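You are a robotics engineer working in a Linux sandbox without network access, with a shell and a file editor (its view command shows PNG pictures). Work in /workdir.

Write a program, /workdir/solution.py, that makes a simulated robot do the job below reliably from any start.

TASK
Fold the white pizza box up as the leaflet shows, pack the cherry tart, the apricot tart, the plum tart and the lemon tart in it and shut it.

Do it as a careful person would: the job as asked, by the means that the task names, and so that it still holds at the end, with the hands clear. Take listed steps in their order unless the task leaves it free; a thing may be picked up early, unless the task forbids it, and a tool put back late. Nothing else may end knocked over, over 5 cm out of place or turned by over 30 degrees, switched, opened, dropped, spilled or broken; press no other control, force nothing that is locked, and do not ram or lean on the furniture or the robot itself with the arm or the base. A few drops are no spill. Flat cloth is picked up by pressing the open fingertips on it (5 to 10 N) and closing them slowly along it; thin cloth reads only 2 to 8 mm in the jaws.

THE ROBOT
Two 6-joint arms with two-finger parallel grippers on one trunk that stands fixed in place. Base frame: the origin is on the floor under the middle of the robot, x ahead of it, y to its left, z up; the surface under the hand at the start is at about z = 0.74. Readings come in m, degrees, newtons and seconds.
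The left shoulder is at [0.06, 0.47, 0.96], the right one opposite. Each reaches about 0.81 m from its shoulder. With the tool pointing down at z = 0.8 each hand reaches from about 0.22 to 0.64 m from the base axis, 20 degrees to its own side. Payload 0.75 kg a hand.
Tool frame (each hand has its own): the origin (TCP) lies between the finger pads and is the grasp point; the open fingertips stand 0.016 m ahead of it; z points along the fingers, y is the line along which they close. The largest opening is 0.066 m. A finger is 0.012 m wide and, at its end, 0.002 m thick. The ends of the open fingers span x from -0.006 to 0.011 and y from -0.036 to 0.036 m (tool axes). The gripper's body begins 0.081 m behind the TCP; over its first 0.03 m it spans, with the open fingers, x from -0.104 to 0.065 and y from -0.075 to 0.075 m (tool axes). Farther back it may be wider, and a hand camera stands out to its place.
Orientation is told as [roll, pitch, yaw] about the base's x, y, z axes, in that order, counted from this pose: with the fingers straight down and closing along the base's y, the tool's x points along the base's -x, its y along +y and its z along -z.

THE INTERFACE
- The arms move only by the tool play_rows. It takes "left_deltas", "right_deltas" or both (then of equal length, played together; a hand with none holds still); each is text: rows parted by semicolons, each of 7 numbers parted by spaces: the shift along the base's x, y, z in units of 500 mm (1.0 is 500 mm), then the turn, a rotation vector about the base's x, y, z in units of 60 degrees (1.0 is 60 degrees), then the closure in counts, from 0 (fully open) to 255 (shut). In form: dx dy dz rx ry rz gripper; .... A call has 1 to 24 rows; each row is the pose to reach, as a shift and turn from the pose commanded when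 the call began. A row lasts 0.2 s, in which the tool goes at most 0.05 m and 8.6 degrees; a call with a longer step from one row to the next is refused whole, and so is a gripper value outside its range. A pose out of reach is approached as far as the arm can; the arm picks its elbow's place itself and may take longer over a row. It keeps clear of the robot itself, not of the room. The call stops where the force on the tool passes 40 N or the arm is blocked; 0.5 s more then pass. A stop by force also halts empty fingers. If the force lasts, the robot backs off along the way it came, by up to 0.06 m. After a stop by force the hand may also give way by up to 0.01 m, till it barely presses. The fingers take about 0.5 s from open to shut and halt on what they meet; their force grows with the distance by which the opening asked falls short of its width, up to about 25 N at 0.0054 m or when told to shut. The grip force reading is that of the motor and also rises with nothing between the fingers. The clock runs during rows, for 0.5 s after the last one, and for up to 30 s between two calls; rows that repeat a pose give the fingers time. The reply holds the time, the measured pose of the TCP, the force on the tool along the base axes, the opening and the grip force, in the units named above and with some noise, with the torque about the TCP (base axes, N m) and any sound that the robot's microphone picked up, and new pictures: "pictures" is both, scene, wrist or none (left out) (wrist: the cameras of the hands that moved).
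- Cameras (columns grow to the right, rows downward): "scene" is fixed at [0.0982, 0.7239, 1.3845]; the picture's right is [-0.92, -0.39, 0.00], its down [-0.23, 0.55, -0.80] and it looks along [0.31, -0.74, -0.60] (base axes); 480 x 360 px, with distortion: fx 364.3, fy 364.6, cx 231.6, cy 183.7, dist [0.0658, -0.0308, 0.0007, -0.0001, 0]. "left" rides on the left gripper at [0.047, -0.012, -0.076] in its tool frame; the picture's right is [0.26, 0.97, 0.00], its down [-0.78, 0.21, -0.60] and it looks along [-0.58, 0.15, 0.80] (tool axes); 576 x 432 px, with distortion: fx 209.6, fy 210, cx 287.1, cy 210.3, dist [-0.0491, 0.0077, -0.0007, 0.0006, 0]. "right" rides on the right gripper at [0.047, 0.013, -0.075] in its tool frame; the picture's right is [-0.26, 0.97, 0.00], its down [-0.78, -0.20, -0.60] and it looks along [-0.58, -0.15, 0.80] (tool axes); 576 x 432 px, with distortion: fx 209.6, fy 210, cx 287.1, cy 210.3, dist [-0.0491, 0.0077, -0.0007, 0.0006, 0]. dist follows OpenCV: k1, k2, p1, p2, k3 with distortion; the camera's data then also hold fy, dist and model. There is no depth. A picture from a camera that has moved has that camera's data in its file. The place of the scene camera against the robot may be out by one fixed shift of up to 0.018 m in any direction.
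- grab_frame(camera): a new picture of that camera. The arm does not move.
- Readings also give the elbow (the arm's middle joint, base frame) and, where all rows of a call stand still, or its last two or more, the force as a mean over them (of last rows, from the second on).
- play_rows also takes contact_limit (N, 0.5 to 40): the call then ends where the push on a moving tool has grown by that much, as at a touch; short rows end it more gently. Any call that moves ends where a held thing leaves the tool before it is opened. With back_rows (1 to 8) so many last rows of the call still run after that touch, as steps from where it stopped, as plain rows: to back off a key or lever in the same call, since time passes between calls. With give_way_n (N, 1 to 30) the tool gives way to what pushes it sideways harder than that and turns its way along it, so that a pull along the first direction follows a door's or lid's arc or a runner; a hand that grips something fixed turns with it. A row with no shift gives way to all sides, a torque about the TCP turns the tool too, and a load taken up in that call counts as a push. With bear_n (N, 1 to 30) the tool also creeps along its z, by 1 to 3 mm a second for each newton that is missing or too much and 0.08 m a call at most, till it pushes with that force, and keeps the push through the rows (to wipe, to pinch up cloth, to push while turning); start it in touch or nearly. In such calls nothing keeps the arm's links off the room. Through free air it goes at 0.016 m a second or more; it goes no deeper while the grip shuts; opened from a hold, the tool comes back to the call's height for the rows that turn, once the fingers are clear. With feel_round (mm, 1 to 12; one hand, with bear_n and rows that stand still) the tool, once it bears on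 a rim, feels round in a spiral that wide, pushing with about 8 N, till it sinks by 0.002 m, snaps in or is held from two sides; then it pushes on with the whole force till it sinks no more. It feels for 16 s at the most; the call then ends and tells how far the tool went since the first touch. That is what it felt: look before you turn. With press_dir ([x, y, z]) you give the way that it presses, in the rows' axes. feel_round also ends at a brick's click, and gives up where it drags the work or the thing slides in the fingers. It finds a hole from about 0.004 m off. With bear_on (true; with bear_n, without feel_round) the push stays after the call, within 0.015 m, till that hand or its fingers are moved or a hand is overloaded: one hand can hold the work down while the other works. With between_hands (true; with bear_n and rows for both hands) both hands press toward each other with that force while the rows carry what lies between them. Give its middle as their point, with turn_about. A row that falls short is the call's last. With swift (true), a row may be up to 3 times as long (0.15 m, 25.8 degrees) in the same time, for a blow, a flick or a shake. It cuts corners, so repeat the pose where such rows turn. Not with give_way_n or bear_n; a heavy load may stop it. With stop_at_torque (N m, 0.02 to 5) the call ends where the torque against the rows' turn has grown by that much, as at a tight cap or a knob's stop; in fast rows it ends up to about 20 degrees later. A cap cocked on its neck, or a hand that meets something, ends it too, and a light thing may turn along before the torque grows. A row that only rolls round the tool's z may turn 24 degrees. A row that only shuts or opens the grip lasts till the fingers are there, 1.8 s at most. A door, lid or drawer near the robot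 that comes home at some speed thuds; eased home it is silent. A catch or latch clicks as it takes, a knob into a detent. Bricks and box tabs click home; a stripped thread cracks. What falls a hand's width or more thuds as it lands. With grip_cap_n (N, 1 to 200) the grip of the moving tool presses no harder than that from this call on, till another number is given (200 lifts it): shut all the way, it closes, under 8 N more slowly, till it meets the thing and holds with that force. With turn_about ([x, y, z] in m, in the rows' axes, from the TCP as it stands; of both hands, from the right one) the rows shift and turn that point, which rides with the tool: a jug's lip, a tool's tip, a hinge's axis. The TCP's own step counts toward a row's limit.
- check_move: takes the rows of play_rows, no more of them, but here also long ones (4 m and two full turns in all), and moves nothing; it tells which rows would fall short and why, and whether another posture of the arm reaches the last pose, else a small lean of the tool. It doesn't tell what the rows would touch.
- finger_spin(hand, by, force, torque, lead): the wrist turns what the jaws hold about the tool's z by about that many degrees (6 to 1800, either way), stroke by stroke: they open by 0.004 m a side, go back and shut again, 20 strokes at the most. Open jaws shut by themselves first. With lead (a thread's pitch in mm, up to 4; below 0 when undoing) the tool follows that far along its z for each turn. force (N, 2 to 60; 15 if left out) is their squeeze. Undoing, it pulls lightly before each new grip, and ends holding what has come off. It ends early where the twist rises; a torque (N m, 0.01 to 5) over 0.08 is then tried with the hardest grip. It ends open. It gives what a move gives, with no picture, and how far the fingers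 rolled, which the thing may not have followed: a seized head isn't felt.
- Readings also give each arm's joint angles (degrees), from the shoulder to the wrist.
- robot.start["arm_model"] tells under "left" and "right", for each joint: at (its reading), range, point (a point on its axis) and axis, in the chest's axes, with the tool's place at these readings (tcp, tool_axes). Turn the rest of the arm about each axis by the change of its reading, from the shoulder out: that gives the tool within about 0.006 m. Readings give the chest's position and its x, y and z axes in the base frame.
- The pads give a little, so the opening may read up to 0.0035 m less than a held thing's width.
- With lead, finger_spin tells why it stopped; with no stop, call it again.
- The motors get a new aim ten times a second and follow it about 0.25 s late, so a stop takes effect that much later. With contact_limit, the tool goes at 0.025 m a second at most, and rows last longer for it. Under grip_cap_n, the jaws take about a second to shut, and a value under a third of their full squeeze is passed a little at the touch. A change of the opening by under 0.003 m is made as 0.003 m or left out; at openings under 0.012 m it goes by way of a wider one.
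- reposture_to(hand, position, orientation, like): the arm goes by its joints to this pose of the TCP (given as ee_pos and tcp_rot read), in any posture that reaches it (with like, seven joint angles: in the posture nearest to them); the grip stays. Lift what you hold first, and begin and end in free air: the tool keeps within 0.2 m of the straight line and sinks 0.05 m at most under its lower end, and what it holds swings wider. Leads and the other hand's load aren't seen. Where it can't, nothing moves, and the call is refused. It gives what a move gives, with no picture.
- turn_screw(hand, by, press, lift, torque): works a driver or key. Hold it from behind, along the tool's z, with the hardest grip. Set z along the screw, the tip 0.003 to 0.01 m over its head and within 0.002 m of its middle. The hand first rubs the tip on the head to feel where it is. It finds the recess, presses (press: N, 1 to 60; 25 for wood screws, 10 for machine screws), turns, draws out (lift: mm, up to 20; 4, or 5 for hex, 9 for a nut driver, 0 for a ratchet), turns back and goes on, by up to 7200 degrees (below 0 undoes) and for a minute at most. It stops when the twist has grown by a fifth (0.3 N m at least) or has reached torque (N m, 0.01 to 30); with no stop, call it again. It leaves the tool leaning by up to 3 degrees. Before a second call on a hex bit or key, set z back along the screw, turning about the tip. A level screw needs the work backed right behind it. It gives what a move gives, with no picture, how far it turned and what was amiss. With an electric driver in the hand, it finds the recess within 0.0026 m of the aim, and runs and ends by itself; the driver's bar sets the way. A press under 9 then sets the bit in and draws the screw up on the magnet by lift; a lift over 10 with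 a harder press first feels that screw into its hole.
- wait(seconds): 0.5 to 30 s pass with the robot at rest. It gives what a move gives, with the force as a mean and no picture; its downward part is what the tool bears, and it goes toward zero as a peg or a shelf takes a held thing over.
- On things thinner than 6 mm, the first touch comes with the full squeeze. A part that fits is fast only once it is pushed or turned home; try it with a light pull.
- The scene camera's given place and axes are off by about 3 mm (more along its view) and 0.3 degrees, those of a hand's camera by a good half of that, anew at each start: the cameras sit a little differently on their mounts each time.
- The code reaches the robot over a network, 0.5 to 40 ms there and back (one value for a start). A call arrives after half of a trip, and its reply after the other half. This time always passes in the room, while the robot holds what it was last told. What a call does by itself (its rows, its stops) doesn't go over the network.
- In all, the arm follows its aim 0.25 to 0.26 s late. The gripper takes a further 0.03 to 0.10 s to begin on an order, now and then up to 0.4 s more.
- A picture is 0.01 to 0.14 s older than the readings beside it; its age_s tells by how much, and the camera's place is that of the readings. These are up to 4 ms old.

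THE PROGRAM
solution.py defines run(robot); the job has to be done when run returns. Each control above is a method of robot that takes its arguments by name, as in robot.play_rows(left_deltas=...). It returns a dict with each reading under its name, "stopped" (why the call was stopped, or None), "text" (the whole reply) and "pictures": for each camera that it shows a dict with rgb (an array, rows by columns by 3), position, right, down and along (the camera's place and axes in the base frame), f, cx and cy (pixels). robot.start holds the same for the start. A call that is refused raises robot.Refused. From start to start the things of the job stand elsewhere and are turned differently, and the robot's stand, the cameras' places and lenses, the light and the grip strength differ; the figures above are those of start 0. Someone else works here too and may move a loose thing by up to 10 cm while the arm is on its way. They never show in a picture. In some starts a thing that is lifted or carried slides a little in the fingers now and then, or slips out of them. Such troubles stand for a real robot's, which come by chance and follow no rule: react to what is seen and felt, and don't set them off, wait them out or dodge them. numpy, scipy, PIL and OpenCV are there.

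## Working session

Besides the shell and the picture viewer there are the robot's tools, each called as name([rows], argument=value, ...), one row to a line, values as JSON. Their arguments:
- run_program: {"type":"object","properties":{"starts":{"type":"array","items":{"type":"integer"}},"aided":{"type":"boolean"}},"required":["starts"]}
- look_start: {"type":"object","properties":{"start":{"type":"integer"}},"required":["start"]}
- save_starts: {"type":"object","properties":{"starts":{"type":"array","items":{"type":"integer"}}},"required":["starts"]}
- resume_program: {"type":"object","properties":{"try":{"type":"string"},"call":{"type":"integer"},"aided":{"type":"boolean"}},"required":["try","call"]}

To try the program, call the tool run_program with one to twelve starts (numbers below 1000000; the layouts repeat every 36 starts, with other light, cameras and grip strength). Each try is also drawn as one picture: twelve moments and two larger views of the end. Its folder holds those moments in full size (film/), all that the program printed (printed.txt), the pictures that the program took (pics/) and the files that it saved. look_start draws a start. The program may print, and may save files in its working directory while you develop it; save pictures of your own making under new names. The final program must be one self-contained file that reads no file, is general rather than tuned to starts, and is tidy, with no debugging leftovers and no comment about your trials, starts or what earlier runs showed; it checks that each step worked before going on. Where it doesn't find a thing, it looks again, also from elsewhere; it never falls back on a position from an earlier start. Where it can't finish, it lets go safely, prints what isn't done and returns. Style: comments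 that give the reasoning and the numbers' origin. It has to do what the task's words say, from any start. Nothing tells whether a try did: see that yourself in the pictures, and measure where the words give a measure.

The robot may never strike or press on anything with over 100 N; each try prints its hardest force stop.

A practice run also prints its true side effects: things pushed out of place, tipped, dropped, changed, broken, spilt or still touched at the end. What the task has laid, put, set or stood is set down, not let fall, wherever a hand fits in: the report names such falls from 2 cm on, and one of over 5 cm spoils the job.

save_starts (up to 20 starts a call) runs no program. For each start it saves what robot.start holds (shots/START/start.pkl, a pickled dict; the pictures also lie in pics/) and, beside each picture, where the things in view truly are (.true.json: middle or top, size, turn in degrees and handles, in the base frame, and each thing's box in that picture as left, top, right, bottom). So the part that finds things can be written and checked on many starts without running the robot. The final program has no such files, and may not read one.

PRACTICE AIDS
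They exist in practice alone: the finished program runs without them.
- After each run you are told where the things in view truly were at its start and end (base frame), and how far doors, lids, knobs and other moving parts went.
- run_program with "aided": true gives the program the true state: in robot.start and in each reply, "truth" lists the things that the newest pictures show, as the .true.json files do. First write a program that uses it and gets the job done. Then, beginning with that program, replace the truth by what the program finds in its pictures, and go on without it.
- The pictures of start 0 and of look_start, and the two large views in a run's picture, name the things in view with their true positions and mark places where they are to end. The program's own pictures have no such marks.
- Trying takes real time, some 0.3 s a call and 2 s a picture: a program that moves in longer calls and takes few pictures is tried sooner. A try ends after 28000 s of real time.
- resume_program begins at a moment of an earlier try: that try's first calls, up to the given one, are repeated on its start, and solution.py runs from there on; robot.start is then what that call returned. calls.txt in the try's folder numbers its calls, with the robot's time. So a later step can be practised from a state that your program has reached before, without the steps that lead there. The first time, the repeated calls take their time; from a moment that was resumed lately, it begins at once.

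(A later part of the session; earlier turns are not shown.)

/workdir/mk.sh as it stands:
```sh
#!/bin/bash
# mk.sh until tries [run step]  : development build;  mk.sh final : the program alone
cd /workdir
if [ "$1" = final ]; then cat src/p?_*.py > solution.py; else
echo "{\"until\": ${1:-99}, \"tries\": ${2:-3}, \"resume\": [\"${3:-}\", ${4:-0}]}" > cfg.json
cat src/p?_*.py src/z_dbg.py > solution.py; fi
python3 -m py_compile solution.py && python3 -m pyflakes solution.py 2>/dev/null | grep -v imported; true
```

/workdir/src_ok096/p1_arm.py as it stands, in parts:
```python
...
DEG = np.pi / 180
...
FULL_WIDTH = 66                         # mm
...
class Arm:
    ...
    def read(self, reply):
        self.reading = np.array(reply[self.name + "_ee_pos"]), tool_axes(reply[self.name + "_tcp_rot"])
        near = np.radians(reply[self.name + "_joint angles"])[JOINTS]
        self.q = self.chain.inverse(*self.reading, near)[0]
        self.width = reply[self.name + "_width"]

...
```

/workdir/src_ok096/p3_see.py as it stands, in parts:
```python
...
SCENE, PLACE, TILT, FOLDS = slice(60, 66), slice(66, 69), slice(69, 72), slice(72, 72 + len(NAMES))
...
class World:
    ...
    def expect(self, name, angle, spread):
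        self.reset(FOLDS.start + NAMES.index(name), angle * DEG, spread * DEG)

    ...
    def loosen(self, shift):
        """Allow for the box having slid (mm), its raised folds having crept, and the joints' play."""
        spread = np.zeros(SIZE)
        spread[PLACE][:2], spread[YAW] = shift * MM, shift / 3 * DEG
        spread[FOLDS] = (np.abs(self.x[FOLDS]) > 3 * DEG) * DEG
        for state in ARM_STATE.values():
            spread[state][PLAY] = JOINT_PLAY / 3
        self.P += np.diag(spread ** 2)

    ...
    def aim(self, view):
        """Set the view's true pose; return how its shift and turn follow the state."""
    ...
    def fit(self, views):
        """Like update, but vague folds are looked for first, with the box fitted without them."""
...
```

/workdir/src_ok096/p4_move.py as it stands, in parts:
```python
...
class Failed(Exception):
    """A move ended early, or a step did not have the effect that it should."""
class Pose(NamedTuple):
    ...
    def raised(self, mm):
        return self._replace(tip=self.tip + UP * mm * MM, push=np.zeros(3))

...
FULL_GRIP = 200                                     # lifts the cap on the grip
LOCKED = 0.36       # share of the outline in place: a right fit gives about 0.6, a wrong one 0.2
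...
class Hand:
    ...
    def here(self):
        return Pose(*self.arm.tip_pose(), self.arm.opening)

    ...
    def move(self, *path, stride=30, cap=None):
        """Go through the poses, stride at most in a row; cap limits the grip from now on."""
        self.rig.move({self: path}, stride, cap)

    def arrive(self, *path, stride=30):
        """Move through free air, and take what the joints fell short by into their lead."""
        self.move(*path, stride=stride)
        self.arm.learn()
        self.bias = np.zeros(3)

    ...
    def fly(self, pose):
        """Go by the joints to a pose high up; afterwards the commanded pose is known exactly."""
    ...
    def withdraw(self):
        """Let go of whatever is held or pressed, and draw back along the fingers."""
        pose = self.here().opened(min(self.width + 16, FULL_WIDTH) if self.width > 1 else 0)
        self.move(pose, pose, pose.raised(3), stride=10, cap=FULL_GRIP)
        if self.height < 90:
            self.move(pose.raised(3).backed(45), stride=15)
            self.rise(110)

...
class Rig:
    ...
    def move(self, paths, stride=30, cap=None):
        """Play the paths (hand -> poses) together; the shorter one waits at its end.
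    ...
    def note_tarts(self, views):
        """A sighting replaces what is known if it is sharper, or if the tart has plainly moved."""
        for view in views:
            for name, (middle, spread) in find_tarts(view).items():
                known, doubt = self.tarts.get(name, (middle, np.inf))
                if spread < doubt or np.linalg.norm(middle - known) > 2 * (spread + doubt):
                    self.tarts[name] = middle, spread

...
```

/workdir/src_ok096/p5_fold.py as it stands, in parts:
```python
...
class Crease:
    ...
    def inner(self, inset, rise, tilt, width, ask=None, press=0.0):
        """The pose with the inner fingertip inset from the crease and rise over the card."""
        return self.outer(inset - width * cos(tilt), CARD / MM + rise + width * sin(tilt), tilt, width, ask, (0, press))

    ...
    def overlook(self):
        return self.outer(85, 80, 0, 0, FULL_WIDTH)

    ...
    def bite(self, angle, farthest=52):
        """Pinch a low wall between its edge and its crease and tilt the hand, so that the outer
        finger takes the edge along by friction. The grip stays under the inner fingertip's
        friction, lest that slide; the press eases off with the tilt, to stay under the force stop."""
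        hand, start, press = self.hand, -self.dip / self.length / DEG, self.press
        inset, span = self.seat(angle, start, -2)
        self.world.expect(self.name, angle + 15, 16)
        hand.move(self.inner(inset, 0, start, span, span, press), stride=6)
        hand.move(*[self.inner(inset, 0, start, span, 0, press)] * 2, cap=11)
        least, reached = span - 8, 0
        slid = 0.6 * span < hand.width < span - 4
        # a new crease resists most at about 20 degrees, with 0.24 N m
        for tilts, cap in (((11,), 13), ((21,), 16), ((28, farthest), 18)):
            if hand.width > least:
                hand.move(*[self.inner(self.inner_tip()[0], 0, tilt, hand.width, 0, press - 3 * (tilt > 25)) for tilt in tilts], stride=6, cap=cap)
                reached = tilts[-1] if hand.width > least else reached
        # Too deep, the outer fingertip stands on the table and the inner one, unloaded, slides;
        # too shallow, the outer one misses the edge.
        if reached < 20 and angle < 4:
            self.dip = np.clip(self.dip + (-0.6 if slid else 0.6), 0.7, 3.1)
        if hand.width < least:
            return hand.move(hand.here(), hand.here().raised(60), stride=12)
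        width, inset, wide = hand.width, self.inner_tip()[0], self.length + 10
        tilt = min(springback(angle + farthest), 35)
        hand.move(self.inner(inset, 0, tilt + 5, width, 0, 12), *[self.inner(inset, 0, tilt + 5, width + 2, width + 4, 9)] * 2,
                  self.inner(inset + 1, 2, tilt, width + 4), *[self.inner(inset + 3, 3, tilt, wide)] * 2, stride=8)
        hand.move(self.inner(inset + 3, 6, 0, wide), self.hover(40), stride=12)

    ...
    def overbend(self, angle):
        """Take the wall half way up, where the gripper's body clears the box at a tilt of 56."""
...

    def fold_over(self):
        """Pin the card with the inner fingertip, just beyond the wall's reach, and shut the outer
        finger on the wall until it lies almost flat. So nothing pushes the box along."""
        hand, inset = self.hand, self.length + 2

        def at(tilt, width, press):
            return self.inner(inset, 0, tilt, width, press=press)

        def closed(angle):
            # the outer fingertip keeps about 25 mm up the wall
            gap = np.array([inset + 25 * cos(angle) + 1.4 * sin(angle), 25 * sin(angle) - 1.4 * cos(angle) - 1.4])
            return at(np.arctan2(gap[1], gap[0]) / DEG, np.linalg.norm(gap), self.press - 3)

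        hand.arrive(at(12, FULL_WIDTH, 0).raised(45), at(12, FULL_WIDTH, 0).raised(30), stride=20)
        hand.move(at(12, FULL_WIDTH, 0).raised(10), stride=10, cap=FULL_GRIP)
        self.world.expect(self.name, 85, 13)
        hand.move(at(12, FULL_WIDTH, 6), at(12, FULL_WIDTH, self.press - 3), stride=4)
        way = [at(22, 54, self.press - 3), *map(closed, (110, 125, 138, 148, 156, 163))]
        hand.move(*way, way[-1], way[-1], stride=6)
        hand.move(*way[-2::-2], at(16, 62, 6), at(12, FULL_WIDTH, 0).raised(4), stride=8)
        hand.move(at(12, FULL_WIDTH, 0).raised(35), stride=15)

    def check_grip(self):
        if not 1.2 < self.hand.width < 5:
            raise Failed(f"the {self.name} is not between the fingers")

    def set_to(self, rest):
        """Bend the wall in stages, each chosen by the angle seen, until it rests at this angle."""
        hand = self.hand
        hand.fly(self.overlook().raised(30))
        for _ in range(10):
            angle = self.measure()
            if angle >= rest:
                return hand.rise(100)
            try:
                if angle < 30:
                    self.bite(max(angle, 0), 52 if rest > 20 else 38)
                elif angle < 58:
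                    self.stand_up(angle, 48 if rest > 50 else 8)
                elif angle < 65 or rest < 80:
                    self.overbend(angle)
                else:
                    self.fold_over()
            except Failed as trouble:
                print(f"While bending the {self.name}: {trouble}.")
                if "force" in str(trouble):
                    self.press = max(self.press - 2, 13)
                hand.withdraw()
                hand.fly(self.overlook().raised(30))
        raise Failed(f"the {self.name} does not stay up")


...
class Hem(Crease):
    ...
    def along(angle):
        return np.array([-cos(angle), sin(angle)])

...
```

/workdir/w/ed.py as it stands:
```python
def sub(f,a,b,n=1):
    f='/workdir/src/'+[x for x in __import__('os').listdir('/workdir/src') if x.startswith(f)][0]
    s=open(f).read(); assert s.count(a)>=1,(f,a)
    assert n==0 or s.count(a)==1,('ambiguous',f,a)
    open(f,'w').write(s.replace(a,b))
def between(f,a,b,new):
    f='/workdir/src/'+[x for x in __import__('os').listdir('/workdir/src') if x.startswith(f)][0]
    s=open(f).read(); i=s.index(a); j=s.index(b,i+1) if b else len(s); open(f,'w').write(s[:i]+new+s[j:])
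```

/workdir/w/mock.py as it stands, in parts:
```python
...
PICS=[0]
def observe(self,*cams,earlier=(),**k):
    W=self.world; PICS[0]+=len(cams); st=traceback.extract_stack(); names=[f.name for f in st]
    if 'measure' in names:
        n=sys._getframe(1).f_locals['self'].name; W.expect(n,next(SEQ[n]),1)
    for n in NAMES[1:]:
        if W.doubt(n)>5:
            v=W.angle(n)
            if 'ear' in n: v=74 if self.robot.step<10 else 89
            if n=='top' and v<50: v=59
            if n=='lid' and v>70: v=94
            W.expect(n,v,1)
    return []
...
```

```bash
cd /workdir && cat src/p1_arm.py src/p2_box.py src/z_dbg.py; cat o.sh; cat w/ed.py
```

```text
"""Fold a pizza box from its flat blank, pack four tarts in it and shut it."""

from typing import NamedTuple

import cv2
import numpy as np
from scipy.ndimage import gaussian_filter1d, map_coordinates
from scipy.spatial.transform import Rotation

MM = 0.001
DEG = np.pi / 180
UP = np.array([0.0, 0.0, 1.0])
HANDS = ("left", "right")
TABLE = 0.74                            # height of the work surface
DOWNWARD = np.diag([-1.0, 1.0, -1.0])   # tool axes at roll = pitch = yaw = 0
JOINTS = [0, 1, 3, 4, 5, 6]             # the third of the seven readings is a dummy


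def sin(degrees):
    return np.sin(degrees * DEG)


def cos(degrees):
    return np.cos(degrees * DEG)


def unit(v):
    return np.asarray(v, float) / np.linalg.norm(v)


def skew(v):
    return np.array([[0, -v[2], v[1]], [v[2], 0, -v[0]], [-v[1], v[0], 0]])


def turn(v):
    """Rotation matrix of a rotation vector."""
    angle = np.sqrt(v[0] ** 2 + v[1] ** 2 + v[2] ** 2)
    k = skew(v) / max(angle, 1e-12)
    return np.eye(3) + np.sin(angle) * k + (1 - np.cos(angle)) * k @ k


def turn_of(R):
    return Rotation.from_matrix(R).as_rotvec()


def tool_axes(reading):
    return Rotation.from_euler("xyz", reading, degrees=True).as_matrix() @ DOWNWARD


class Chain:
    """Kinematics of one arm; joint angles are in radians."""

    def __init__(self, model, chest):
        self.axis = [unit(model["axis"][j]) for j in JOINTS]
        self.point = [np.add(model["point"][j], chest) for j in JOINTS]
        self.zero = np.radians(model["at"])[JOINTS]
        self.limits = np.radians(model["range"])[JOINTS]
        self.tcp = np.add(model["tcp"], chest)
        self.tool = Rotation.from_matrix(np.transpose(model["tool_axes"])).as_matrix()

    def forward(self, q):
        """TCP, tool axes, and each joint's axis and place."""
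        R, t, axes, points = np.eye(3), np.zeros(3), [], []
        for axis, point, angle in zip(self.axis, self.point, q - self.zero):
            axes.append(R @ axis)
            points.append(R @ point + t)
            R = R @ turn(axis * angle)
            t = points[-1] - R @ point
        return R @ self.tcp + t, R @ self.tool, np.array(axes), np.array(points)

    def inverse(self, p, R, q):
        """Joint angles near q for a pose, and by how much they miss it (m)."""
        q = np.array(q, float)
        for _ in range(40):
            p1, R1, axes, points = self.forward(q)
            error = np.r_[p - p1, 0.2 * turn_of(R @ R1.T)]
            if np.abs(error).max() < 2e-6:
                break
            J = np.vstack([np.cross(axes, p1 - points).T, 0.2 * axes.T])
            step = np.linalg.solve(J.T @ J + 1e-6 * np.eye(6), J.T @ error)
            q = np.clip(q + step / max(1.0, np.abs(step).max() / 0.3), *self.limits.T)
        return q, np.linalg.norm(error)


TIP = np.array([4.5, 0.0, 16.0]) * MM   # middle of the fingertips in the tool frame
FULL_WIDTH = 66                         # mm
SOFTNESS = np.array([0.3, 0.27, 0.16, 0.7, 0.5, 1.0]) * DEG     # of the joints, per N m; measured

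# What is learnt about each arm from the pictures, with the spread expected beforehand:
# joint zero errors, shift and turn of its foot, shift and turn of its camera on the hand,
# flex of the joints under the hand's weight (per metre of lever), and what is left over at
# the joints in the present posture.
ZERO, FOOT_SHIFT, FOOT_TURN = slice(0, 6), slice(6, 9), slice(9, 12)
EYE_SHIFT, EYE_TURN, FLEX, PLAY = slice(12, 15), slice(15, 18), slice(18, 24), slice(24, 30)
JOINT_PLAY = 0.3 * DEG
ARM_SPREAD = np.r_[np.array([1, 1, 1, 2.5, 2, 3.5]) * DEG, [5 * MM] * 3, [0.5 * DEG] * 3,
                   [1.8 * MM] * 3, [0.2 * DEG] * 3, np.array([0.01, 2, 2, 8, 5, 0.01]) * DEG, [JOINT_PLAY] * 6]


def levers(p, R, axes, points):
    """Lever of the hand's weight (0.12 m behind the TCP) about each joint."""
    return np.einsum("ij,ij->i", np.cross(p - 0.12 * R[:, 2] - points, -UP), axes)


class Arm:
    """One arm: its readings, and the map between them and the true pose of the hand."""

    def __init__(self, name, start, errors):
        self.name = name
        self.chain = Chain(start["arm_model"][name], start["chest position"])
        self.errors = errors            # view into the estimator's state
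        self.read(start)
        self.goal = self.q.copy()       # joint angles last aimed at
        self.sent = self.chain.forward(self.q)[:2]      # pose last commanded
        self.way = np.zeros(6)          # direction in which each joint last turned
        self.trim = np.zeros((2, 6))    # learnt extra lead per direction and joint
        self.opening = FULL_WIDTH       # opening last asked for (mm)
        self.push = np.zeros(3)         # force last asked of the fingertips

    def read(self, reply):
        self.reading = np.array(reply[self.name + "_ee_pos"]), tool_axes(reply[self.name + "_tcp_rot"])
        near = np.radians(reply[self.name + "_joint angles"])[JOINTS]
        self.q = self.chain.inverse(*self.reading, near)[0]
        self.width = reply[self.name + "_width"]

    def true_pose(self, q):
        """Like Chain.forward, with the learnt errors applied."""
        e, foot = self.errors, self.chain.point[0]
        p, R, axes, points = self.chain.forward(q + e[ZERO] + e[PLAY] + e[FLEX] * levers(*self.chain.forward(q)))
        T = turn(e[FOOT_TURN])
        shift = foot + e[FOOT_SHIFT]
        return T @ (p - foot) + shift, T @ R, axes @ T.T, (points - foot) @ T.T + shift

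    def tip_pose(self, q=None):
        p, R = self.true_pose(self.q if q is None else q)[:2]
        return p + R @ TIP, R

    def joints_for(self, tip, R, near):
        """Readings at which the fingertips truly are at this pose, and the miss (m)."""
        e, foot = self.errors, self.chain.point[0]
        T = turn(e[FOOT_TURN]).T
        q, miss = self.chain.inverse(T @ (tip - R @ TIP - foot - e[FOOT_SHIFT]) + foot, T @ R, near + e[ZERO])
        q = q - e[ZERO] - e[PLAY]
        return q - e[FLEX] * levers(*self.chain.forward(q)), miss

    def lead(self, q, way):
        """How far the command must lie beyond q for the joints to arrive at q.

        A soft joint sags under the hand's weight and trails by its friction, which at the
        shoulder grows with the load. The figures are measured, in degrees.
        """
        lever = levers(*self.chain.forward(q))
        sag = np.array([0, 3.05, 1.1, 6, 2, 0]) * lever
        friction = np.array([0.18, 0.5 + 1.4 * abs(lever[1]), 0.45, 0.2, 0.2, 0.2])
        trim = self.trim.mean(0) + way * (self.trim[1] - self.trim[0]) / 2
        return (way * friction - sag) * DEG + trim

    def give(self, q, push):
        """How far the joints give way when the fingertips push with this force."""
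        p, R, axes, points = self.chain.forward(q)
        return SOFTNESS * (np.cross(axes, p + R @ TIP - points) @ push)

    def command(self, goal, opening, push, gliding):
        """Make this the arm's aim and return the pose to command for it."""
        q = goal + self.give(goal, push)
        turned = np.where(np.abs(goal - self.goal) > 0.05 * DEG, goal - self.goal,
                          q - self.goal - self.give(self.goal, self.push))
        self.way = np.clip(self.way + turned / (0.1 * DEG), -1, 1)
        self.goal, self.opening, self.push = goal, opening, push
        return self.chain.forward(q + self.lead(q, self.way * gliding))[:2]

    def learn(self):
        """At rest in free air: take what the joints fell short by into their lead."""
        short = np.clip(self.goal - self.q, -0.6 * DEG, 0.6 * DEG)
        self.trim += 0.7 * short * np.array([1 - self.way, 1 + self.way]) / 2
        self.goal = self.q.copy()

    def halt(self, force):
        """After a stop the robot aims at where the arm is, with the load that it bears."""
        self.goal, self.push = self.q.copy(), -force
        self.sent = self.chain.forward(self.q + self.lead(self.q, np.zeros(6)) + self.give(self.q, self.push))[:2]


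# ---------------------------------------------------------------------------------------------
# The box. Its frame lies in the middle of the floor, half way through the card, with y toward
# the lid. All figures are millimetres measured on the flat blank; "+" and "-" name the two
# halves along x.

CARD = 2.8 * MM
SIDES = (-1, 1)


def strip(half, y0, y1):
    return [(-half, y0), (half, y0), (half, y1), (-half, y1)]


def make_panels():
    """name -> (parent, point on the hinge, hinge axis, convex outline)."""
    panels = {
        "floor": (None, (0, 0), (1, 0), strip(91.5, -96.6, 96.6)),
        "front": ("floor", (0, -96.6), (-1, 0), strip(91.5, -144.6, -96.6)),
        "top": ("front", (0, -144.6), (-1, 0), strip(88.5, -151.4, -144.6)),
        "inner": ("top", (0, -151.4), (-1, 0), [(-87, -199), (87, -199), (88.4, -151.4), (-88.4, -151.4)]),
        "back": ("floor", (0, 96.6), (1, 0), strip(91.5, 96.6, 144.6)),
        "lid": ("back", (0, 144.6), (1, 0), strip(86.9, 144.6, 327.4)),
        "flap": ("lid", (0, 327.4), (1, 0), [(-82, 327.4), (82, 327.4), (72, 367), (-72, 367)]),
    }
    for s in SIDES:
        def mirrored(points):
            return [(s * x, y) for x, y in points][::s]
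        side = named("side", s)
        panels[side] = ("floor", (s * 91.5, 0), (0, -s), mirrored(
            [(91.5, -93.2), (139.5, -93.2), (139.5, 93.2), (91.5, 93.2)]))
        panels[named("front ear", s)] = (side, (0, -93.2), (-1, 0), mirrored(
            [(94, -153.6), (129.5, -153.6), (137.8, -132), (137.8, -93.2), (94, -93.2)]))
        panels[named("back ear", s)] = (side, (0, 93.2), (1, 0), mirrored(
            [(94, 93.2), (138, 93.2), (138, 127), (128.6, 148), (94, 148)]))
        panels[named("wing", s)] = ("lid", (s * 86.9, 0), (0, -s), mirrored(
            [(86.9, 149), (99, 153), (112, 166.5), (127, 193.5), (127, 304.3), (86.9, 321)]))
    return {name: (parent, np.r_[point, 0] * MM, np.r_[axis, 0.0], np.array(outline) * MM)
            for name, (parent, point, axis, outline) in panels.items()}


def named(part, s):
    return part + ("+" if s > 0 else "-")


PANELS = make_panels()
NAMES = list(PANELS)


def lineage(name):
    return [] if name == "floor" else lineage(PANELS[name][0]) + [name]


def panel_frames(R, origin, angles):
    """name -> (R, t) that carries a point of the flat blank to its place; angles by NAMES."""
    frames = {"floor": (R, origin)}
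    for name, angle in zip(NAMES[1:], angles[1:]):
        parent, point, axis, _ = PANELS[name]
        Rp, tp = frames[parent]
        Rc = Rp @ turn(axis * angle)
        frames[name] = Rc, tp + Rp @ point - Rc @ point
    return frames


def outline_edges(outline):
    """Start, direction, outward normal and length of each edge of an anticlockwise outline."""
    step = np.roll(outline, -1, 0) - outline
    length = np.linalg.norm(step, axis=1)
    along = step / length[:, None]
    return outline, along, along[:, ::-1] * [1, -1], length


EDGES = {name: outline_edges(PANELS[name][3]) for name in NAMES}


def on_hinge(name, point):
    _, origin, axis, _ = PANELS[name]
    return name != "floor" and abs(np.cross(axis, np.r_[point, 0] - origin)[2]) < 0.1 * MM


def make_marks():
    """Points along the lines that show in a picture: (panel, point, outward normal, kind)."""
    marks = []
    for k, name in enumerate(NAMES[1:], 1):
        children = [c for c in NAMES if PANELS[c][0] == name]
        for start, along, out, length in zip(*EDGES[name]):
            middle = start + along * length / 2
            if length < 15 * MM or any(on_hinge(c, middle) for c in children):
                continue
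            kind = HINGE if on_hinge(name, middle) else CUT if "lid" in lineage(name) and abs(out[0]) < 0.7 else FLUTED
            for t in np.linspace(4 * MM, length - 4 * MM, max(2, int(length / (5.5 * MM)))):
                point = start + along * t
                if name == "inner" and out[1] < -0.9:       # two tabs stand out by 3 mm
                    if min(abs(abs(point[0]) - x * MM) for x in (33.5, 67.5)) < 3 * MM:
                        continue
                    point = point + out * 3 * MM * (33.5 * MM < abs(point[0]) < 67.5 * MM)
                marks.append((k, *point, 0, *out, 0, kind))
    for x in np.arange(38, 66, 4.5):                        # the two slots in the floor
        marks += [(0, s * x * MM, -89.8 * MM, 0, 0, 1, 0, SLOT) for s in SIDES]
    marks = np.array(marks)
    return marks[:, 0].astype(int), marks[:, 1:4], marks[:, 4:7], marks[:, 7].astype(int)


# Most cuts lay the flutes bare, a brown band; those across the lid look white.
CUT, FLUTED, HINGE, SLOT = range(4)
MARK_PANEL, MARK_POINT, MARK_OUT, MARK_KIND = make_marks()
MOVED_BY = np.array([[hinge in lineage(name) for hinge in NAMES] for name in NAMES])


def first_hit(frames, eye, points):
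    """Panel that the ray from eye through each point meets first (-1: none), and how far off."""
    rays = points - eye
    rays = rays / np.linalg.norm(rays, axis=1)[:, None]
    which, reach = np.full(len(rays), -1), np.full(len(rays), np.inf)
    for k, name in enumerate(NAMES):
        R, t = frames[name]
        origin, local = R.T @ (eye - t), rays @ R
        far = -origin[2] / np.where(np.abs(local[:, 2]) < 1e-6, 1e-6, local[:, 2])
        start, _, out, _ = EDGES[name]
        outside = ((origin[:2] + far[:, None] * local[:, :2]) @ out.T - (start * out).sum(1)).max(1)
        hit = (far > 0) & (far < reach) & (outside < 0)
        which[hit], reach[hit] = k, far[hit]
    return which, reach


# ======== development only ========
import sys, pickle, time, traceback, os, glob, json, copy
np.set_printoptions(precision=1, suppress=True, linewidth=220)
CFG = json.load(open('/workdir/cfg.json'))
TRUE = {'front': 'front wall', 'top': 'wall top', 'inner': 'inner wall', 'back': 'back wall', 'lid': 'lid', 'flap': 'lid flap'}
def true_name(n, sense):
    if n in TRUE: return 'white pizza box ' + TRUE[n]
    lr = 'right' if (n[-1] == '+') == (sense > 0) else 'left'
    return 'white pizza box %s %s' % (lr, n[:-1].replace('wing', 'lid wing'))
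def short(n): return n.replace('front ear', 'fe').replace('back ear', 'be')
class Proxy:
    def __init__(s, robot):
        s._r = robot; s.start = robot.start; s.Refused = robot.Refused; s.log = []; s.truth = {}; s.job = None; s.base = 0; s.pics = 0
        s.time = robot.start.get('time', 0); s.last = robot.start; s.seen(robot.start)
    def seen(s, rep):
        s.fresh = set()
        for t in rep.get('truth') or []:
            s.truth[t['name']] = t; s.fresh.add(t['name'])
    def n(s): return s.base + len(s.log)
    def __getattr__(s, name):
        def call(**kw):
            where = [f.name for f in traceback.extract_stack()[:-1] if f.name not in ('move', 'call', 'arrive', 'guide', 'views', '<listcomp>', 'prepared', 'attempt', 'run', '<lambda>', 'dbg_observe')][-2:]
            try: rep = getattr(s._r, name)(**kw)
            except Exception as e:
                s.log.append({'name': name, 'args': kw, 'rep': {}, 'refused': str(e), 'tag': where[-1]}); print('REFUSED', name, str(e)[:300]); raise
            s.log.append({'name': name, 'args': kw, 'rep': rep, 'tag': '/'.join(where)})
            W = s.job.world
            s.log[-1]['state'] = dict(x=W.x.copy(), P=W.P.astype(np.float32) if rep.get('pictures') else None, level={h: s.job.hands[h].level for h in HANDS}, goal={h: a.goal.copy() for h, a in W.arms.items()})
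            if rep.get('pictures'): s.seen(rep); s.pics += 1
            if 'left_ee_pos' in rep: s.last = rep
            if rep.get('stopped'): print(s.n(), 'STOPPED', where, rep['stopped'][:110])
            for line in rep.get('text', '').split('\n'):
                if 'heard' in line.lower() or 'reach' in line: print(s.n(), 'TEXT', where, line[:200])
            return rep
        return call
def true_angles(P):
    return {n: P.truth[true_name(n, P.job.world.sense)]['now'] for n in NAMES[1:] if true_name(n, P.job.world.sense) in P.truth}
def state_text(P, before):
    W = P.job.world; b = P.truth.get('white pizza box'); A = true_angles(P); txt = 'box %.0f %.0f %.1f' % (*W.x[PLACE][:2] / MM, W.x[YAW] / DEG)
    if b: txt += ' err %.1f %.1f %.1f' % (*(W.x[PLACE][:2] - b['centre'][:2]) / MM, (W.x[YAW] / DEG - b['yaw'] + 180) % 360 - 180)
    for k, n in enumerate(NAMES[1:], 1):
        if before[k] > 3.5 or n in A and abs(A[n] - W.angle(n)) > 4:
            txt += ' %s=%.1f~%.0f' % (short(n), W.angle(n), W.doubt(n)) + ('(%s%.1f)' % ('' if true_name(n, W.sense) in P.fresh else '?', A[n]) if n in A else '')
    return txt
_fit = World.fit
def dbg_fit(self, views):
    before = np.sqrt(np.diag(self.P)[FOLDS]) / DEG; q = _fit(self, views); P = PROXY
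    print(P.n(), ' ', P.log[-1]['tag'] if P.log else '', ''.join(v.arm.name[0] if v.arm else 's' for v in views), 'q%.2f' % q, state_text(P, before), 'play %.2f' % max(np.abs(a.errors[PLAY]).max() / DEG for a in self.arms.values()))
    return q
World.fit = dbg_fit
_sight = World.sight_fingertips
def dbg_sight(self, view):
    e = view.arm.errors[EYE_SHIFT].copy(); ok = _sight(self, view); print('   tips', view.arm.name, ok, e / MM, '->', view.arm.errors[EYE_SHIFT] / MM); return ok
World.sight_fingertips = dbg_sight
def run(robot):
    global PROXY
    sys.stdout = open('out.txt', 'w', buffering=1); t0 = time.time()
    P = PROXY = Proxy(robot); checks = {}; first = 0
    if 'arm_model' not in robot.start or robot.start.get('time', 0) > 0:
        run_dir, first = CFG['resume']
        c = pickle.load(open(glob.glob('/workdir/runs/%s*/checks.pkl' % run_dir)[0], 'rb'))[first]
        P.start = c['start']; job = Job(P); P.base = c['call']; P.truth = {**c['truth'], **P.truth}
        job.world.x[:], job.world.P = c['x'], c['P']
        for k in ('tarts', 'clicks', 'packed'): setattr(job, k, c[k])
        for h, hand in job.hands.items():
            hand.level, hand.bias = c['hands'][h]
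            for k, v in c['arms'][h].items(): setattr(hand.arm, k, v)
        start = c['start']
    else:
        job = Job(P); start = {k: v for k, v in robot.start.items() if k != 'pictures'}
    P.job = job
    try:
        for k, (what, step) in enumerate(job.steps()):
            if k < first: continue
            checks[k] = copy.deepcopy(dict(call=P.n(), start=start, x=job.world.x, P=job.world.P, tarts=job.tarts, clicks=job.clicks, packed=job.packed, truth=P.truth,
                hands={h: (v.level, v.bias) for h, v in job.hands.items()}, arms={h: {f: getattr(a, f) for f in ('goal', 'sent', 'way', 'trim', 'opening', 'push', 'q', 'reading', 'width')} for h, a in job.world.arms.items()}))
            print('== STEP', k, what, 'call', P.n(), 't%.0f' % P.last.get('time', 0), 'real %.0f' % (time.time() - t0), 'level %.1f %.1f' % tuple(h.level for h in job.hands.values()))
            if k >= CFG['until']: break
            if not job.attempt(what, step, CFG['tries']): print('GAVE UP'); break
        else:
            print('DONE', P.n(), 'pics', P.pics, 'real %.0f' % (time.time() - t0), {short(n): round(a) for n, a in true_angles(P).items()}); job.finish()
    except Exception: print(traceback.format_exc())
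    finally:
        pickle.dump({'start': robot.start, 'log': P.log, 'base': P.base}, open('log.pkl', 'wb')); pickle.dump(checks, open('checks.pkl', 'wb'))
#!/bin/bash
# o.sh [n newest runs] [regex of lines to hide]
cd /workdir; for d in $(ls -d runs/*|tail -${1:-1}); do echo "#### $d"; grep -Ev "${2:-zzzz}" $d/out.txt | grep -v '^ *[~^]*$' | cut -c1-230; done
def sub(f,a,b,n=1):
    f='/workdir/src/'+[x for x in __import__('os').listdir('/workdir/src') if x.startswith(f)][0]
    s=open(f).read(); assert s.count(a)>=1,(f,a)
    assert n==0 or s.count(a)==1,('ambiguous',f,a)
    open(f,'w').write(s.replace(a,b))
def between(f,a,b,new):
    f='/workdir/src/'+[x for x in __import__('os').listdir('/workdir/src') if x.startswith(f)][0]
    s=open(f).read(); i=s.index(a); j=s.index(b,i+1) if b else len(s); open(f,'w').write(s[:i]+new+s[j:])
```

```bash
cd /workdir && cat > /tmp/e1.py <<'EOF'
exec(open('w/ed.py').read())
between('p5', '    def fold_over(self):', '    def check_grip', '''    def fold_over(self):
        """Pin the card with the inner fingertip, just beyond the wall's reach, and shut the outer
        finger on the wall until it lies almost flat. So nothing pushes the box along."""
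        hand = self.hand

        def at(width, press):
            # at these tilts the wall's edge rolls on the outer finger without sliding, until the
            # fingertip takes over, 28 mm up the wall; at the least width the wall lies at 163 degrees
            tilt = np.interp(width, (17.6, 25.4, 35, 48, 63), (27.4, 38.4, 39.8, 34.4, 25))
            return self.inner(self.length + 2, 0, tilt, width, press=press)

        hand.arrive(at(FULL_WIDTH, 0).raised(45), at(FULL_WIDTH, 0).raised(25), stride=20)
        hand.move(at(FULL_WIDTH, 0).raised(10), stride=10, cap=FULL_GRIP)
        self.world.expect(self.name, 85, 13)
        hand.move(at(FULL_WIDTH, 6), at(FULL_WIDTH, self.press - 3), stride=4)
        hand.move(*[at(width, self.press - 3) for width in (*np.linspace(63, 17.6, 16), 17.6, 17.6)], stride=6)
        hand.move(at(25, 9), at(33, 7), at(42, 5), at(52, 4), at(FULL_WIDTH, 2), at(FULL_WIDTH, 0).raised(4), stride=8)
        hand.move(at(FULL_WIDTH, 0).raised(35), stride=15)

''')
sub('p5', '''        hand.fly(self.overlook().raised(30))
        for _ in range(10):''', '''        hand.fly(self.overlook().raised(30))
        overbent = False
        for _ in range(10):''')
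sub('p5', '''                elif angle < 65 or rest < 80:
                    self.overbend(angle)
''', '''                elif rest < 80 or angle < (68 if overbent else 74):
                    self.overbend(angle)
                    overbent = True
''')
sub('p5', "self.world.expect(self.name, angle + 15, 16)", "self.world.expect(self.name, angle + 24, 14)")
sub('p5', '''        # a new crease resists most at about 20 degrees, with 0.24 N m
        for tilts, cap in (((11,), 13), ((21,), 16), ((28, farthest), 18)):
''', '''        # A new crease resists most at about 20 degrees, with 0.24 N m. A wall that slopes
        # already leans on the outer finger and needs less friction.
        for tilts, cap in zip(((11,), (21,), (28, farthest)), (13, 16, 18) if angle < 12 else (12, 12, 13)):
''')
sub('p5', "return hand.move(hand.here(), hand.here().raised(60), stride=12)", "return hand.withdraw()")
sub('p5', '''        hand.move(self.inner(inset, 0, tilt + 5, width, 0, 12), *[self.inner(inset, 0, tilt + 5, width + 2, width + 4, 9)] * 2,
''', '''        hand.move(*[self.inner(inset, 0, farthest, width + 2, width + 4, 12)] * 2, self.inner(inset, 0, tilt + 5, width + 4, press=9),
''')
sub('p3', "spread[FOLDS] = (np.abs(self.x[FOLDS]) > 3 * DEG) * DEG", "spread[FOLDS] = DEG * (np.abs(self.x[FOLDS]) > 3 * DEG) * (np.diag(self.P)[FOLDS] < (3 * DEG) ** 2)")
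between('p4', '    def observe(self', None, '''    def fit_best(self, views, doubts, enough=1.0):
        """Fit what is believed to the views, anew after each of these ways of doubting it, until
        a fit is good enough. Keep the best one if it is a right one, and tell whether it is."""
        world, fits = self.world, []
        x, P = world.x.copy(), world.P.copy()
        for doubt in doubts:
            world.x[:], world.P = x, P.copy()
            doubt()
            fits.append((world.fit(views), world.x.copy(), world.P))
            if fits[-1][0] > enough:
                break
        share, *best = max(fits, key=lambda fit: fit[0])
        world.x[:], world.P = best if share > LOCKED else (x, P)
        for view in views:
            world.aim(view)
        if share > LOCKED:
            self.note_tarts(views)
        return share > LOCKED

    def observe(self, *cameras, earlier=(), slid=4):
        """Take pictures and correct what is believed, by them and by views taken just before;
        slid is how far the box is expected to have slid since it was last seen (mm)."""
        views = [*earlier, *self.views(*cameras)]
        if not self.fit_best(views, [partial(self.world.loosen, shift) for shift in (slid, 3 * slid)], 0.5):
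            raise Failed("the box is not where it was")
        return views

    def locate(self, views, guesses, shift):
        """Whether the box is found within about shift (mm) of one of the guesses (x, y, yaw)."""
        return self.fit_best(views, [partial(self.world.place, *guess, shift, 3) for guess in guesses])
''')
sub('p1', "from typing import NamedTuple", "from functools import partial\nfrom typing import NamedTuple")
EOF
python3 /tmp/e1.py && ./mk.sh 99 4 && cat w/mock.py | head -60; grep -h ' q0' runs/09[246]*/out.txt | sed 's/.* q\(0\.[0-9]*\).*/\1/' | sort | tr '\n' ' '
```

```text
exec(open('/workdir/w/lib.py').read())
import traceback, collections
class Robot:
    class Refused(Exception): pass
    def __init__(s,S):
        s.start=S; s.t=0; s.n=0; s.q={}; s.w={h:.066 for h in HANDS}; s.worst=collections.defaultdict(lambda:[999,999,999]); s.held={h:0 for h in HANDS}
    def where(s): return [f.name for f in traceback.extract_stack()]
    def reply(s,**k):
        s.n+=1; r=dict(stopped=None,text='',time=s.t,**k); st=[n for n in s.where() if n not in('reply','where','play_rows','reposture_to','call','move','arrive','guide','fly','rise')]
        for h,a in s.job.world.arms.items():
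            q=s.q.get(h,a.q); p,R=a.chain.forward(q)[:2]
            r.update({h+'_ee_pos':p,h+'_tcp_rot':Rotation.from_matrix(R@DOWNWARD).as_euler('xyz',degrees=True),h+'_joint angles':np.degrees(np.insert(q,2,0)),h+'_width':s.w[h],h+'_wrist_force':[0,0,0]})
        A=[s.job.world.arms[h].chain.forward(s.q.get(h,s.job.world.arms[h].q)) for h in HANDS]
        pts=[np.vstack([np.linspace(f[0],f[3][4],8),np.linspace(f[3][4],f[3][2],8)]) for f in A]
        gap=np.linalg.norm(pts[0][2:,None]-pts[1][None,2:],axis=2).min()/MM
        for h in s.moved:
            w=s.worst[(s.step,st[-1],h[0])]; w[0]=min(w[0],s.q[h][2]/DEG); w[1]=min(w[1],s.q[h][4]/DEG); w[2]=min(w[2],gap)
        return r
    def play_rows(s,**k):
        st=s.where(); s.moved=[h for h in HANDS if h+'_deltas' in k]
        for h in s.moved:
            rows=np.array([r.split() for r in k[h+'_deltas'].split(';')],float); a=s.job.world.arms[h]
            assert len(rows)<=24; z=np.vstack([np.zeros(7),rows]); assert np.linalg.norm(np.diff(z[:,:3],axis=0),axis=1).max()<=0.1
            s.q[h]=a.goal.copy(); w=.066*(1-rows[-1,6]/255)
            if w>0.02: s.held[h]=0
            if rows[-1,6]==255:
                for f,v in (('bite',46),('stand_up',2.5),('overbend',2.5),('crease_top',2.5),('raise_lid',2.5),('roll_over',8.5),('pick',47)):
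                    if st[-1-[x in ('where','play_rows','call','move','arrive','guide') for x in st[::-1]].index(False)]==f and s.w[h]>0.001: s.held[h]=v*MM
                w=s.held[h]
            s.w[h]=w
        s.t+=0.2*len(rows)+0.5
        return s.reply(heard='click' if 'lock' in st else None)
    def reposture_to(s,hand,**k):
        s.moved=[hand]; s.q[hand]=np.radians(k['like'])[JOINTS]; s.t+=1.7; return s.reply()
SEQ=collections.defaultdict(lambda:iter([0,23,37,69,77,88]))
SEQ['flap']=iter([0,23,37,50]); SEQ['inner']=iter([0,12])
PICS=[0]
def observe(self,*cams,earlier=(),**k):
    W=self.world; PICS[0]+=len(cams); st=traceback.extract_stack(); names=[f.name for f in st]
    if 'measure' in names:
        n=sys._getframe(1).f_locals['self'].name; W.expect(n,next(SEQ[n]),1)
    for n in NAMES[1:]:
        if W.doubt(n)>5:
            v=W.angle(n)
            if 'ear' in n: v=74 if self.robot.step<10 else 89
            if n=='top' and v<50: v=59
            if n=='lid' and v>70: v=94
            W.expect(n,v,1)
    return []
def views(self,*cams): PICS[0]+=len(cams); return [None]*len(cams)
def note(self,views):
    for n,p in self.true_tarts.items(): self.tarts[n]=(p,2*MM)
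Rig.observe=observe; Rig.views=views; Rig.note_tarts=note
_put=Job.put
def put(self,hand,name,pose,*a):
    _put(self,hand,name,pose,*a); self.true_tarts[name]=(pose.tip-pose.axes[:,2]*[1,1,0]*8*MM)[:2]; print('   put',name,hand.name,self.true_tarts[name])
Job.put=put
for s in sys.argv[2:]:
    S,T=shot(s); R=Robot(S); J=R.job=Job(R); W=J.world; b=T['white pizza box']; PICS[0]=0
    for n in list(SEQ):
0.04 0.04 0.07 0.17 0.19 0.19 0.25 0.36 0.39 0.44 0.44 0.44 0.45 0.45 0.46 0.46 0.48 0.48 0.50 0.50 0.50 0.51 0.53 0.54 0.54 0.54 0.54 0.55 0.55 0.55 0.56 0.56 0.57 0.58 0.58 0.60 0.60 0.60 0.60 0.60 0.61 0.61 0.62 0.62 0.62 0.62 0.62 0.63 0.63 0.63 0.63 0.63 0.64 0.64 0.65 0.65 0.65 0.66 0.66 0.67 0.67 0.68 0.68 0.68 0.68 0.68 0.69 0.69 0.69 0.70 0.70 0.70 0.70 0.70 0.70 0.71 0.71 0.72 0.72 0.72 0.72 0.73 0.73 0.74 0.74 0.74 0.74 0.74 0.75 0.76 0.76 0.76 0.76 0.76 0.77 0.78 0.80 0.80 0.80 0.81 0.81 0.82 0.83 0.88 
```

```bash
cd /workdir && timeout 500 python3 w/mock.py 50 8 7 2>&1 | tail -30 | cut -c1-200
```

```text
   put plum left [0.36 0.  ]
   put lemon right [ 0.36 -0.07]
calls 473 t 927.1000000000013 pics [123]
   (7, 'measure', 'r') [ 83.  49. 160.]
   (7, 'bite', 'r') [ 77.  38. 150.]
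   (7, 'crease_top', 'r') [ 72.  34. 133.]
   (7, 'roll_over', 'r') [ 88.  30. 151.]
   (7, 'lock', 'r') [ 90.  50. 161.]
   (7, 'press_home', 'r') [ 88.  56. 167.]
   (7, 'unhold', 'l') [ 71.  50. 155.]
   (11, 'swing_ear', 'l') [ 68.  25. 169.]
START 7 [0.47 0.01] -176.0 {'cherry': array([0.4 , 0.38]), 'apricot': array([ 0.3 , -0.55]), 'plum': array([0.54, 0.28]), 'lemon': array([ 0.26, -0.22])}
   put cherry left [0.43 0.47]
   put apricot right [ 0.35 -0.52]
   put plum left [0.55 0.31]
   put lemon right [ 0.37 -0.42]
   put cherry left [0.43 0.07]
   put apricot right [ 0.43 -0.  ]
   put plum left [0.36 0.07]
   put lemon right [ 0.37 -0.  ]
calls 505 t 982.9000000000013 pics [129]
   (7, 'measure', 'l') [ 83.  49. 160.]
   (7, 'bite', 'l') [ 77.  38. 150.]
   (7, 'crease_top', 'l') [ 72.  34. 133.]
   (7, 'roll_over', 'l') [ 88.  30. 151.]
   (7, 'lock', 'l') [ 90.  50. 161.]
   (7, 'press_home', 'l') [ 88.  56. 167.]
   (7, 'unhold', 'r') [ 71.  50. 155.]
   (11, 'swing_ear', 'r') [ 68.  25. 169.]
   (14, 'pick', 'r') [143.   8. 946.]
```

run_program(starts=[8,7], aided=true)

```text
start 8: the program ran to its end; ended at 675 s after 412 calls; force stops 1, the hardest at 40 N; side effects: none; picture: runs/097_start8/film.png
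truly, at the start (base frame, m): white pizza box middle [0.41, -0.125, 0.741], turned -2.0 degrees; cherry tart middle [0.361, 0.388, 0.751], turned -47.0 degrees; white pizza box inside top [0.41, -0.123, 0.743], turned -2.0 degrees; apricot tart middle [0.45, -0.415, 0.751], turned 57.0 degrees; plum tart middle [0.538, 0.393, 0.751], turned 169.0 degrees; lemon tart middle [0.56, -0.455, 0.751], turned -56.0 degrees; white pizza box inner wall middle [0.403, -0.3, 0.741], turned to 0.0 degrees (shut 90.0, open 0.0); white pizza box wall top middle [0.404, -0.273, 0.741], turned to -0.0 degrees (shut 90.0, open 0.0); white pizza box front wall middle [0.405, -0.246, 0.741], turned to -0.0 degrees (shut 90.0, open 0.0); white pizza box right front ear middle [0.52, -0.252, 0.741], turned to -0.0 degrees (shut 90.0, open 0.0); white pizza box left front ear middle [0.289, -0.243, 0.741], turned to -0.0 degrees (shut 90.0, open 0.0); white pizza box left back ear middle [0.299, -0.001, 0.741], turned to 0.0 degrees (shut 90.0, open 0.0); white pizza box left lid wing middle [0.313, 0.118, 0.741], turned to 0.0 degrees (shut 90.0, open 0.0); white pizza box back wall middle [0.414, -0.004, 0.741], turned to -0.0 degrees (shut 90.0, open 0.0); white pizza box lid middle [0.418, 0.111, 0.741], turned to 0.0 degrees (shut 90.0, open 0.0); white pizza box right side middle [0.525, -0.129, 0.741], turned to 0.0 degrees (shut 90.0, open 0.0)
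truly, at the end (base frame, m): white pizza box middle [0.409, -0.062, 0.741], turned -8.0 degrees; cherry tart middle [0.361, 0.388, 0.751], turned -47.0 degrees; white pizza box inside top [0.409, -0.061, 0.743], turned -8.0 degrees; apricot tart middle [0.457, -0.467, 0.751], turned 51.0 degrees; plum tart middle [0.538, 0.393, 0.751], turned 169.0 degrees; lemon tart middle [0.56, -0.455, 0.751], turned -56.0 degrees; white pizza box inner wall middle [0.395, -0.165, 0.797], turned to 44.9 degrees (shut 90.0, open 0.0); white pizza box wall top middle [0.392, -0.186, 0.783], turned to 55.9 degrees (shut 90.0, open 0.0); white pizza box front wall middle [0.394, -0.173, 0.761], turned to 51.9 degrees (shut 90.0, open 0.0); white pizza box right front ear middle [0.464, -0.17, 0.771], turned to 77.7 degrees (shut 90.0, open 0.0); white pizza box left front ear middle [0.327, -0.151, 0.771], turned to 77.7 degrees (shut 90.0, open 0.0); white pizza box right back ear middle [0.494, 0.028, 0.771], turned to 72.5 degrees (shut 90.0, open 0.0); white pizza box left back ear middle [0.352, 0.047, 0.771], turned to 73.4 degrees (shut 90.0, open 0.0); white pizza box back wall middle [0.426, 0.057, 0.742], turned to 0.0 degrees (shut 90.0, open 0.0); white pizza box right side middle [0.505, -0.076, 0.765], turned to 77.3 degrees (shut 90.0, open 0.0); white pizza box left side middle [0.313, -0.049, 0.765], turned to 77.3 degrees (shut 90.0, open 0.0)
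truly, parts that move: white pizza box inner wall turns from 90 (shut) to 0 (open) degrees: 0 at the start, 0 to 94 on the way, 44.9 at the end; white pizza box wall top turns from 90 (shut) to 0 (open) degrees: -0 at the start, -0.5 to 107.4 on the way, 55.9 at the end; white pizza box front wall turns from 90 (shut) to 0 (open) degrees: -0 at the start, -0.3 to 91.8 on the way, 51.9 at the end; white pizza box right front ear turns from 90 (shut) to 0 (open) degrees: -0 at the start, -8.3 to 146 on the way, 77.7 at the end; white pizza box left front ear turns from 90 (shut) to 0 (open) degrees: -0 at the start, -8.1 to 145.2 on the way, 77.7 at the end; white pizza box left back ear turns from 90 (shut) to 0 (open) degrees: 0 at the start, -8.2 to 143 on the way, 73.4 at the end; white pizza box left lid wing turns from 90 (shut) to 0 (open) degrees: 0 at the start, 0 to 0.3 on the way, 0.3 at the end; white pizza box back wall turns from 90 (shut) to 0 (open) degrees: -0 at the start, -0.7 to 9 on the way, 0 at the end

start 7: the program ran to its end; ended at 73 s after 74 calls; force stops 0; side effects: none; picture: runs/097_start7/film.png
truly, at the start (base frame, m): white pizza box middle [0.466, 0.008, 0.741], turned -176.0 degrees; cherry tart middle [0.402, 0.376, 0.751], turned -140.0 degrees; white pizza box inside top [0.466, 0.006, 0.743], turned -176.0 degrees; apricot tart middle [0.303, -0.55, 0.751], turned 148.0 degrees; plum tart middle [0.541, 0.276, 0.751], turned 121.0 degrees; lemon tart middle [0.259, -0.217, 0.751], turned 74.0 degrees; white pizza box right back ear middle [0.358, -0.12, 0.741], turned to 0.0 degrees (shut 90.0, open 0.0); white pizza box right front ear middle [0.342, 0.122, 0.741], turned to -0.0 degrees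 (shut 90.0, open 0.0); white pizza box right side middle [0.35, 0.0, 0.741], turned to 0.0 degrees (shut 90.0, open 0.0); white pizza box right lid wing middle [0.375, -0.238, 0.741], turned to 0.0 degrees (shut 90.0, open 0.0); white pizza box front wall middle [0.458, 0.128, 0.741], turned to -0.0 degrees (shut 90.0, open 0.0); white pizza box wall top middle [0.456, 0.156, 0.741], turned to -0.0 degrees (shut 90.0, open 0.0); white pizza box back wall middle [0.473, -0.113, 0.741], turned to -0.0 degrees (shut 90.0, open 0.0); white pizza box inner wall middle [0.454, 0.182, 0.741], turned to 0.0 degrees (shut 90.0, open 0.0); white pizza box lid middle [0.481, -0.228, 0.741], turned to 0.0 degrees (shut 90.0, open 0.0); white pizza box left front ear middle [0.573, 0.137, 0.741], turned to -0.0 degrees (shut 90.0, open 0.0)
truly, at the end (base frame, m): white pizza box middle [0.466, 0.008, 0.741], turned -176.0 degrees; cherry tart middle [0.402, 0.376, 0.751], turned -140.0 degrees; white pizza box inside top [0.466, 0.006, 0.743], turned -176.0 degrees; apricot tart middle [0.303, -0.55, 0.751], turned 148.0 degrees; plum tart middle [0.541, 0.276, 0.751], turned 121.0 degrees; lemon tart middle [0.259, -0.217, 0.751], turned 74.0 degrees; white pizza box lid flap middle [0.488, -0.339, 0.741], turned to 0.0 degrees (shut 90.0, open 0.0); white pizza box lid middle [0.481, -0.228, 0.741], turned to 0.0 degrees (shut 90.0, open 0.0); white pizza box right lid wing middle [0.375, -0.238, 0.741], turned to 0.0 degrees (shut 90.0, open 0.0); white pizza box left lid wing middle [0.587, -0.224, 0.741], turned to 0.0 degrees (shut 90.0, open 0.0); white pizza box back wall middle [0.473, -0.113, 0.741], turned to -0.0 degrees (shut 90.0, open 0.0); white pizza box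 right back ear middle [0.358, -0.12, 0.741], turned to 0.0 degrees (shut 90.0, open 0.0); white pizza box left back ear middle [0.589, -0.105, 0.741], turned to 0.0 degrees (shut 90.0, open 0.0); white pizza box inner wall middle [0.454, 0.182, 0.741], turned to 0.0 degrees (shut 90.0, open 0.0); white pizza box wall top middle [0.456, 0.156, 0.741], turned to -0.0 degrees (shut 90.0, open 0.0); white pizza box front wall middle [0.458, 0.128, 0.741], turned to -0.0 degrees (shut 90.0, open 0.0)
truly, parts that move: white pizza box right back ear turns from 90 (shut) to 0 (open) degrees: 0 at the start, 0 to 0 on the way, 0 at the end; white pizza box right front ear turns from 90 (shut) to 0 (open) degrees: -0 at the start, -0 to -0 on the way, -0 at the end; white pizza box right side turns from 90 (shut) to 0 (open) degrees: 0 at the start, 0 to 0 on the way, 0 at the end; white pizza box right lid wing turns from 90 (shut) to 0 (open) degrees: 0 at the start, 0 to 0 on the way, 0 at the end; white pizza box front wall turns from 90 (shut) to 0 (open) degrees: -0 at the start, -0 to -0 on the way, -0 at the end; white pizza box wall top turns from 90 (shut) to 0 (open) degrees: -0 at the start, -0 to -0 on the way, -0 at the end; white pizza box back wall turns from 90 (shut) to 0 (open) degrees: -0 at the start, -0 to -0 on the way, -0 at the end; white pizza box inner wall turns from 90 (shut) to 0 (open) degrees: 0 at the start, 0 to 0 on the way, 0 at the end
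```

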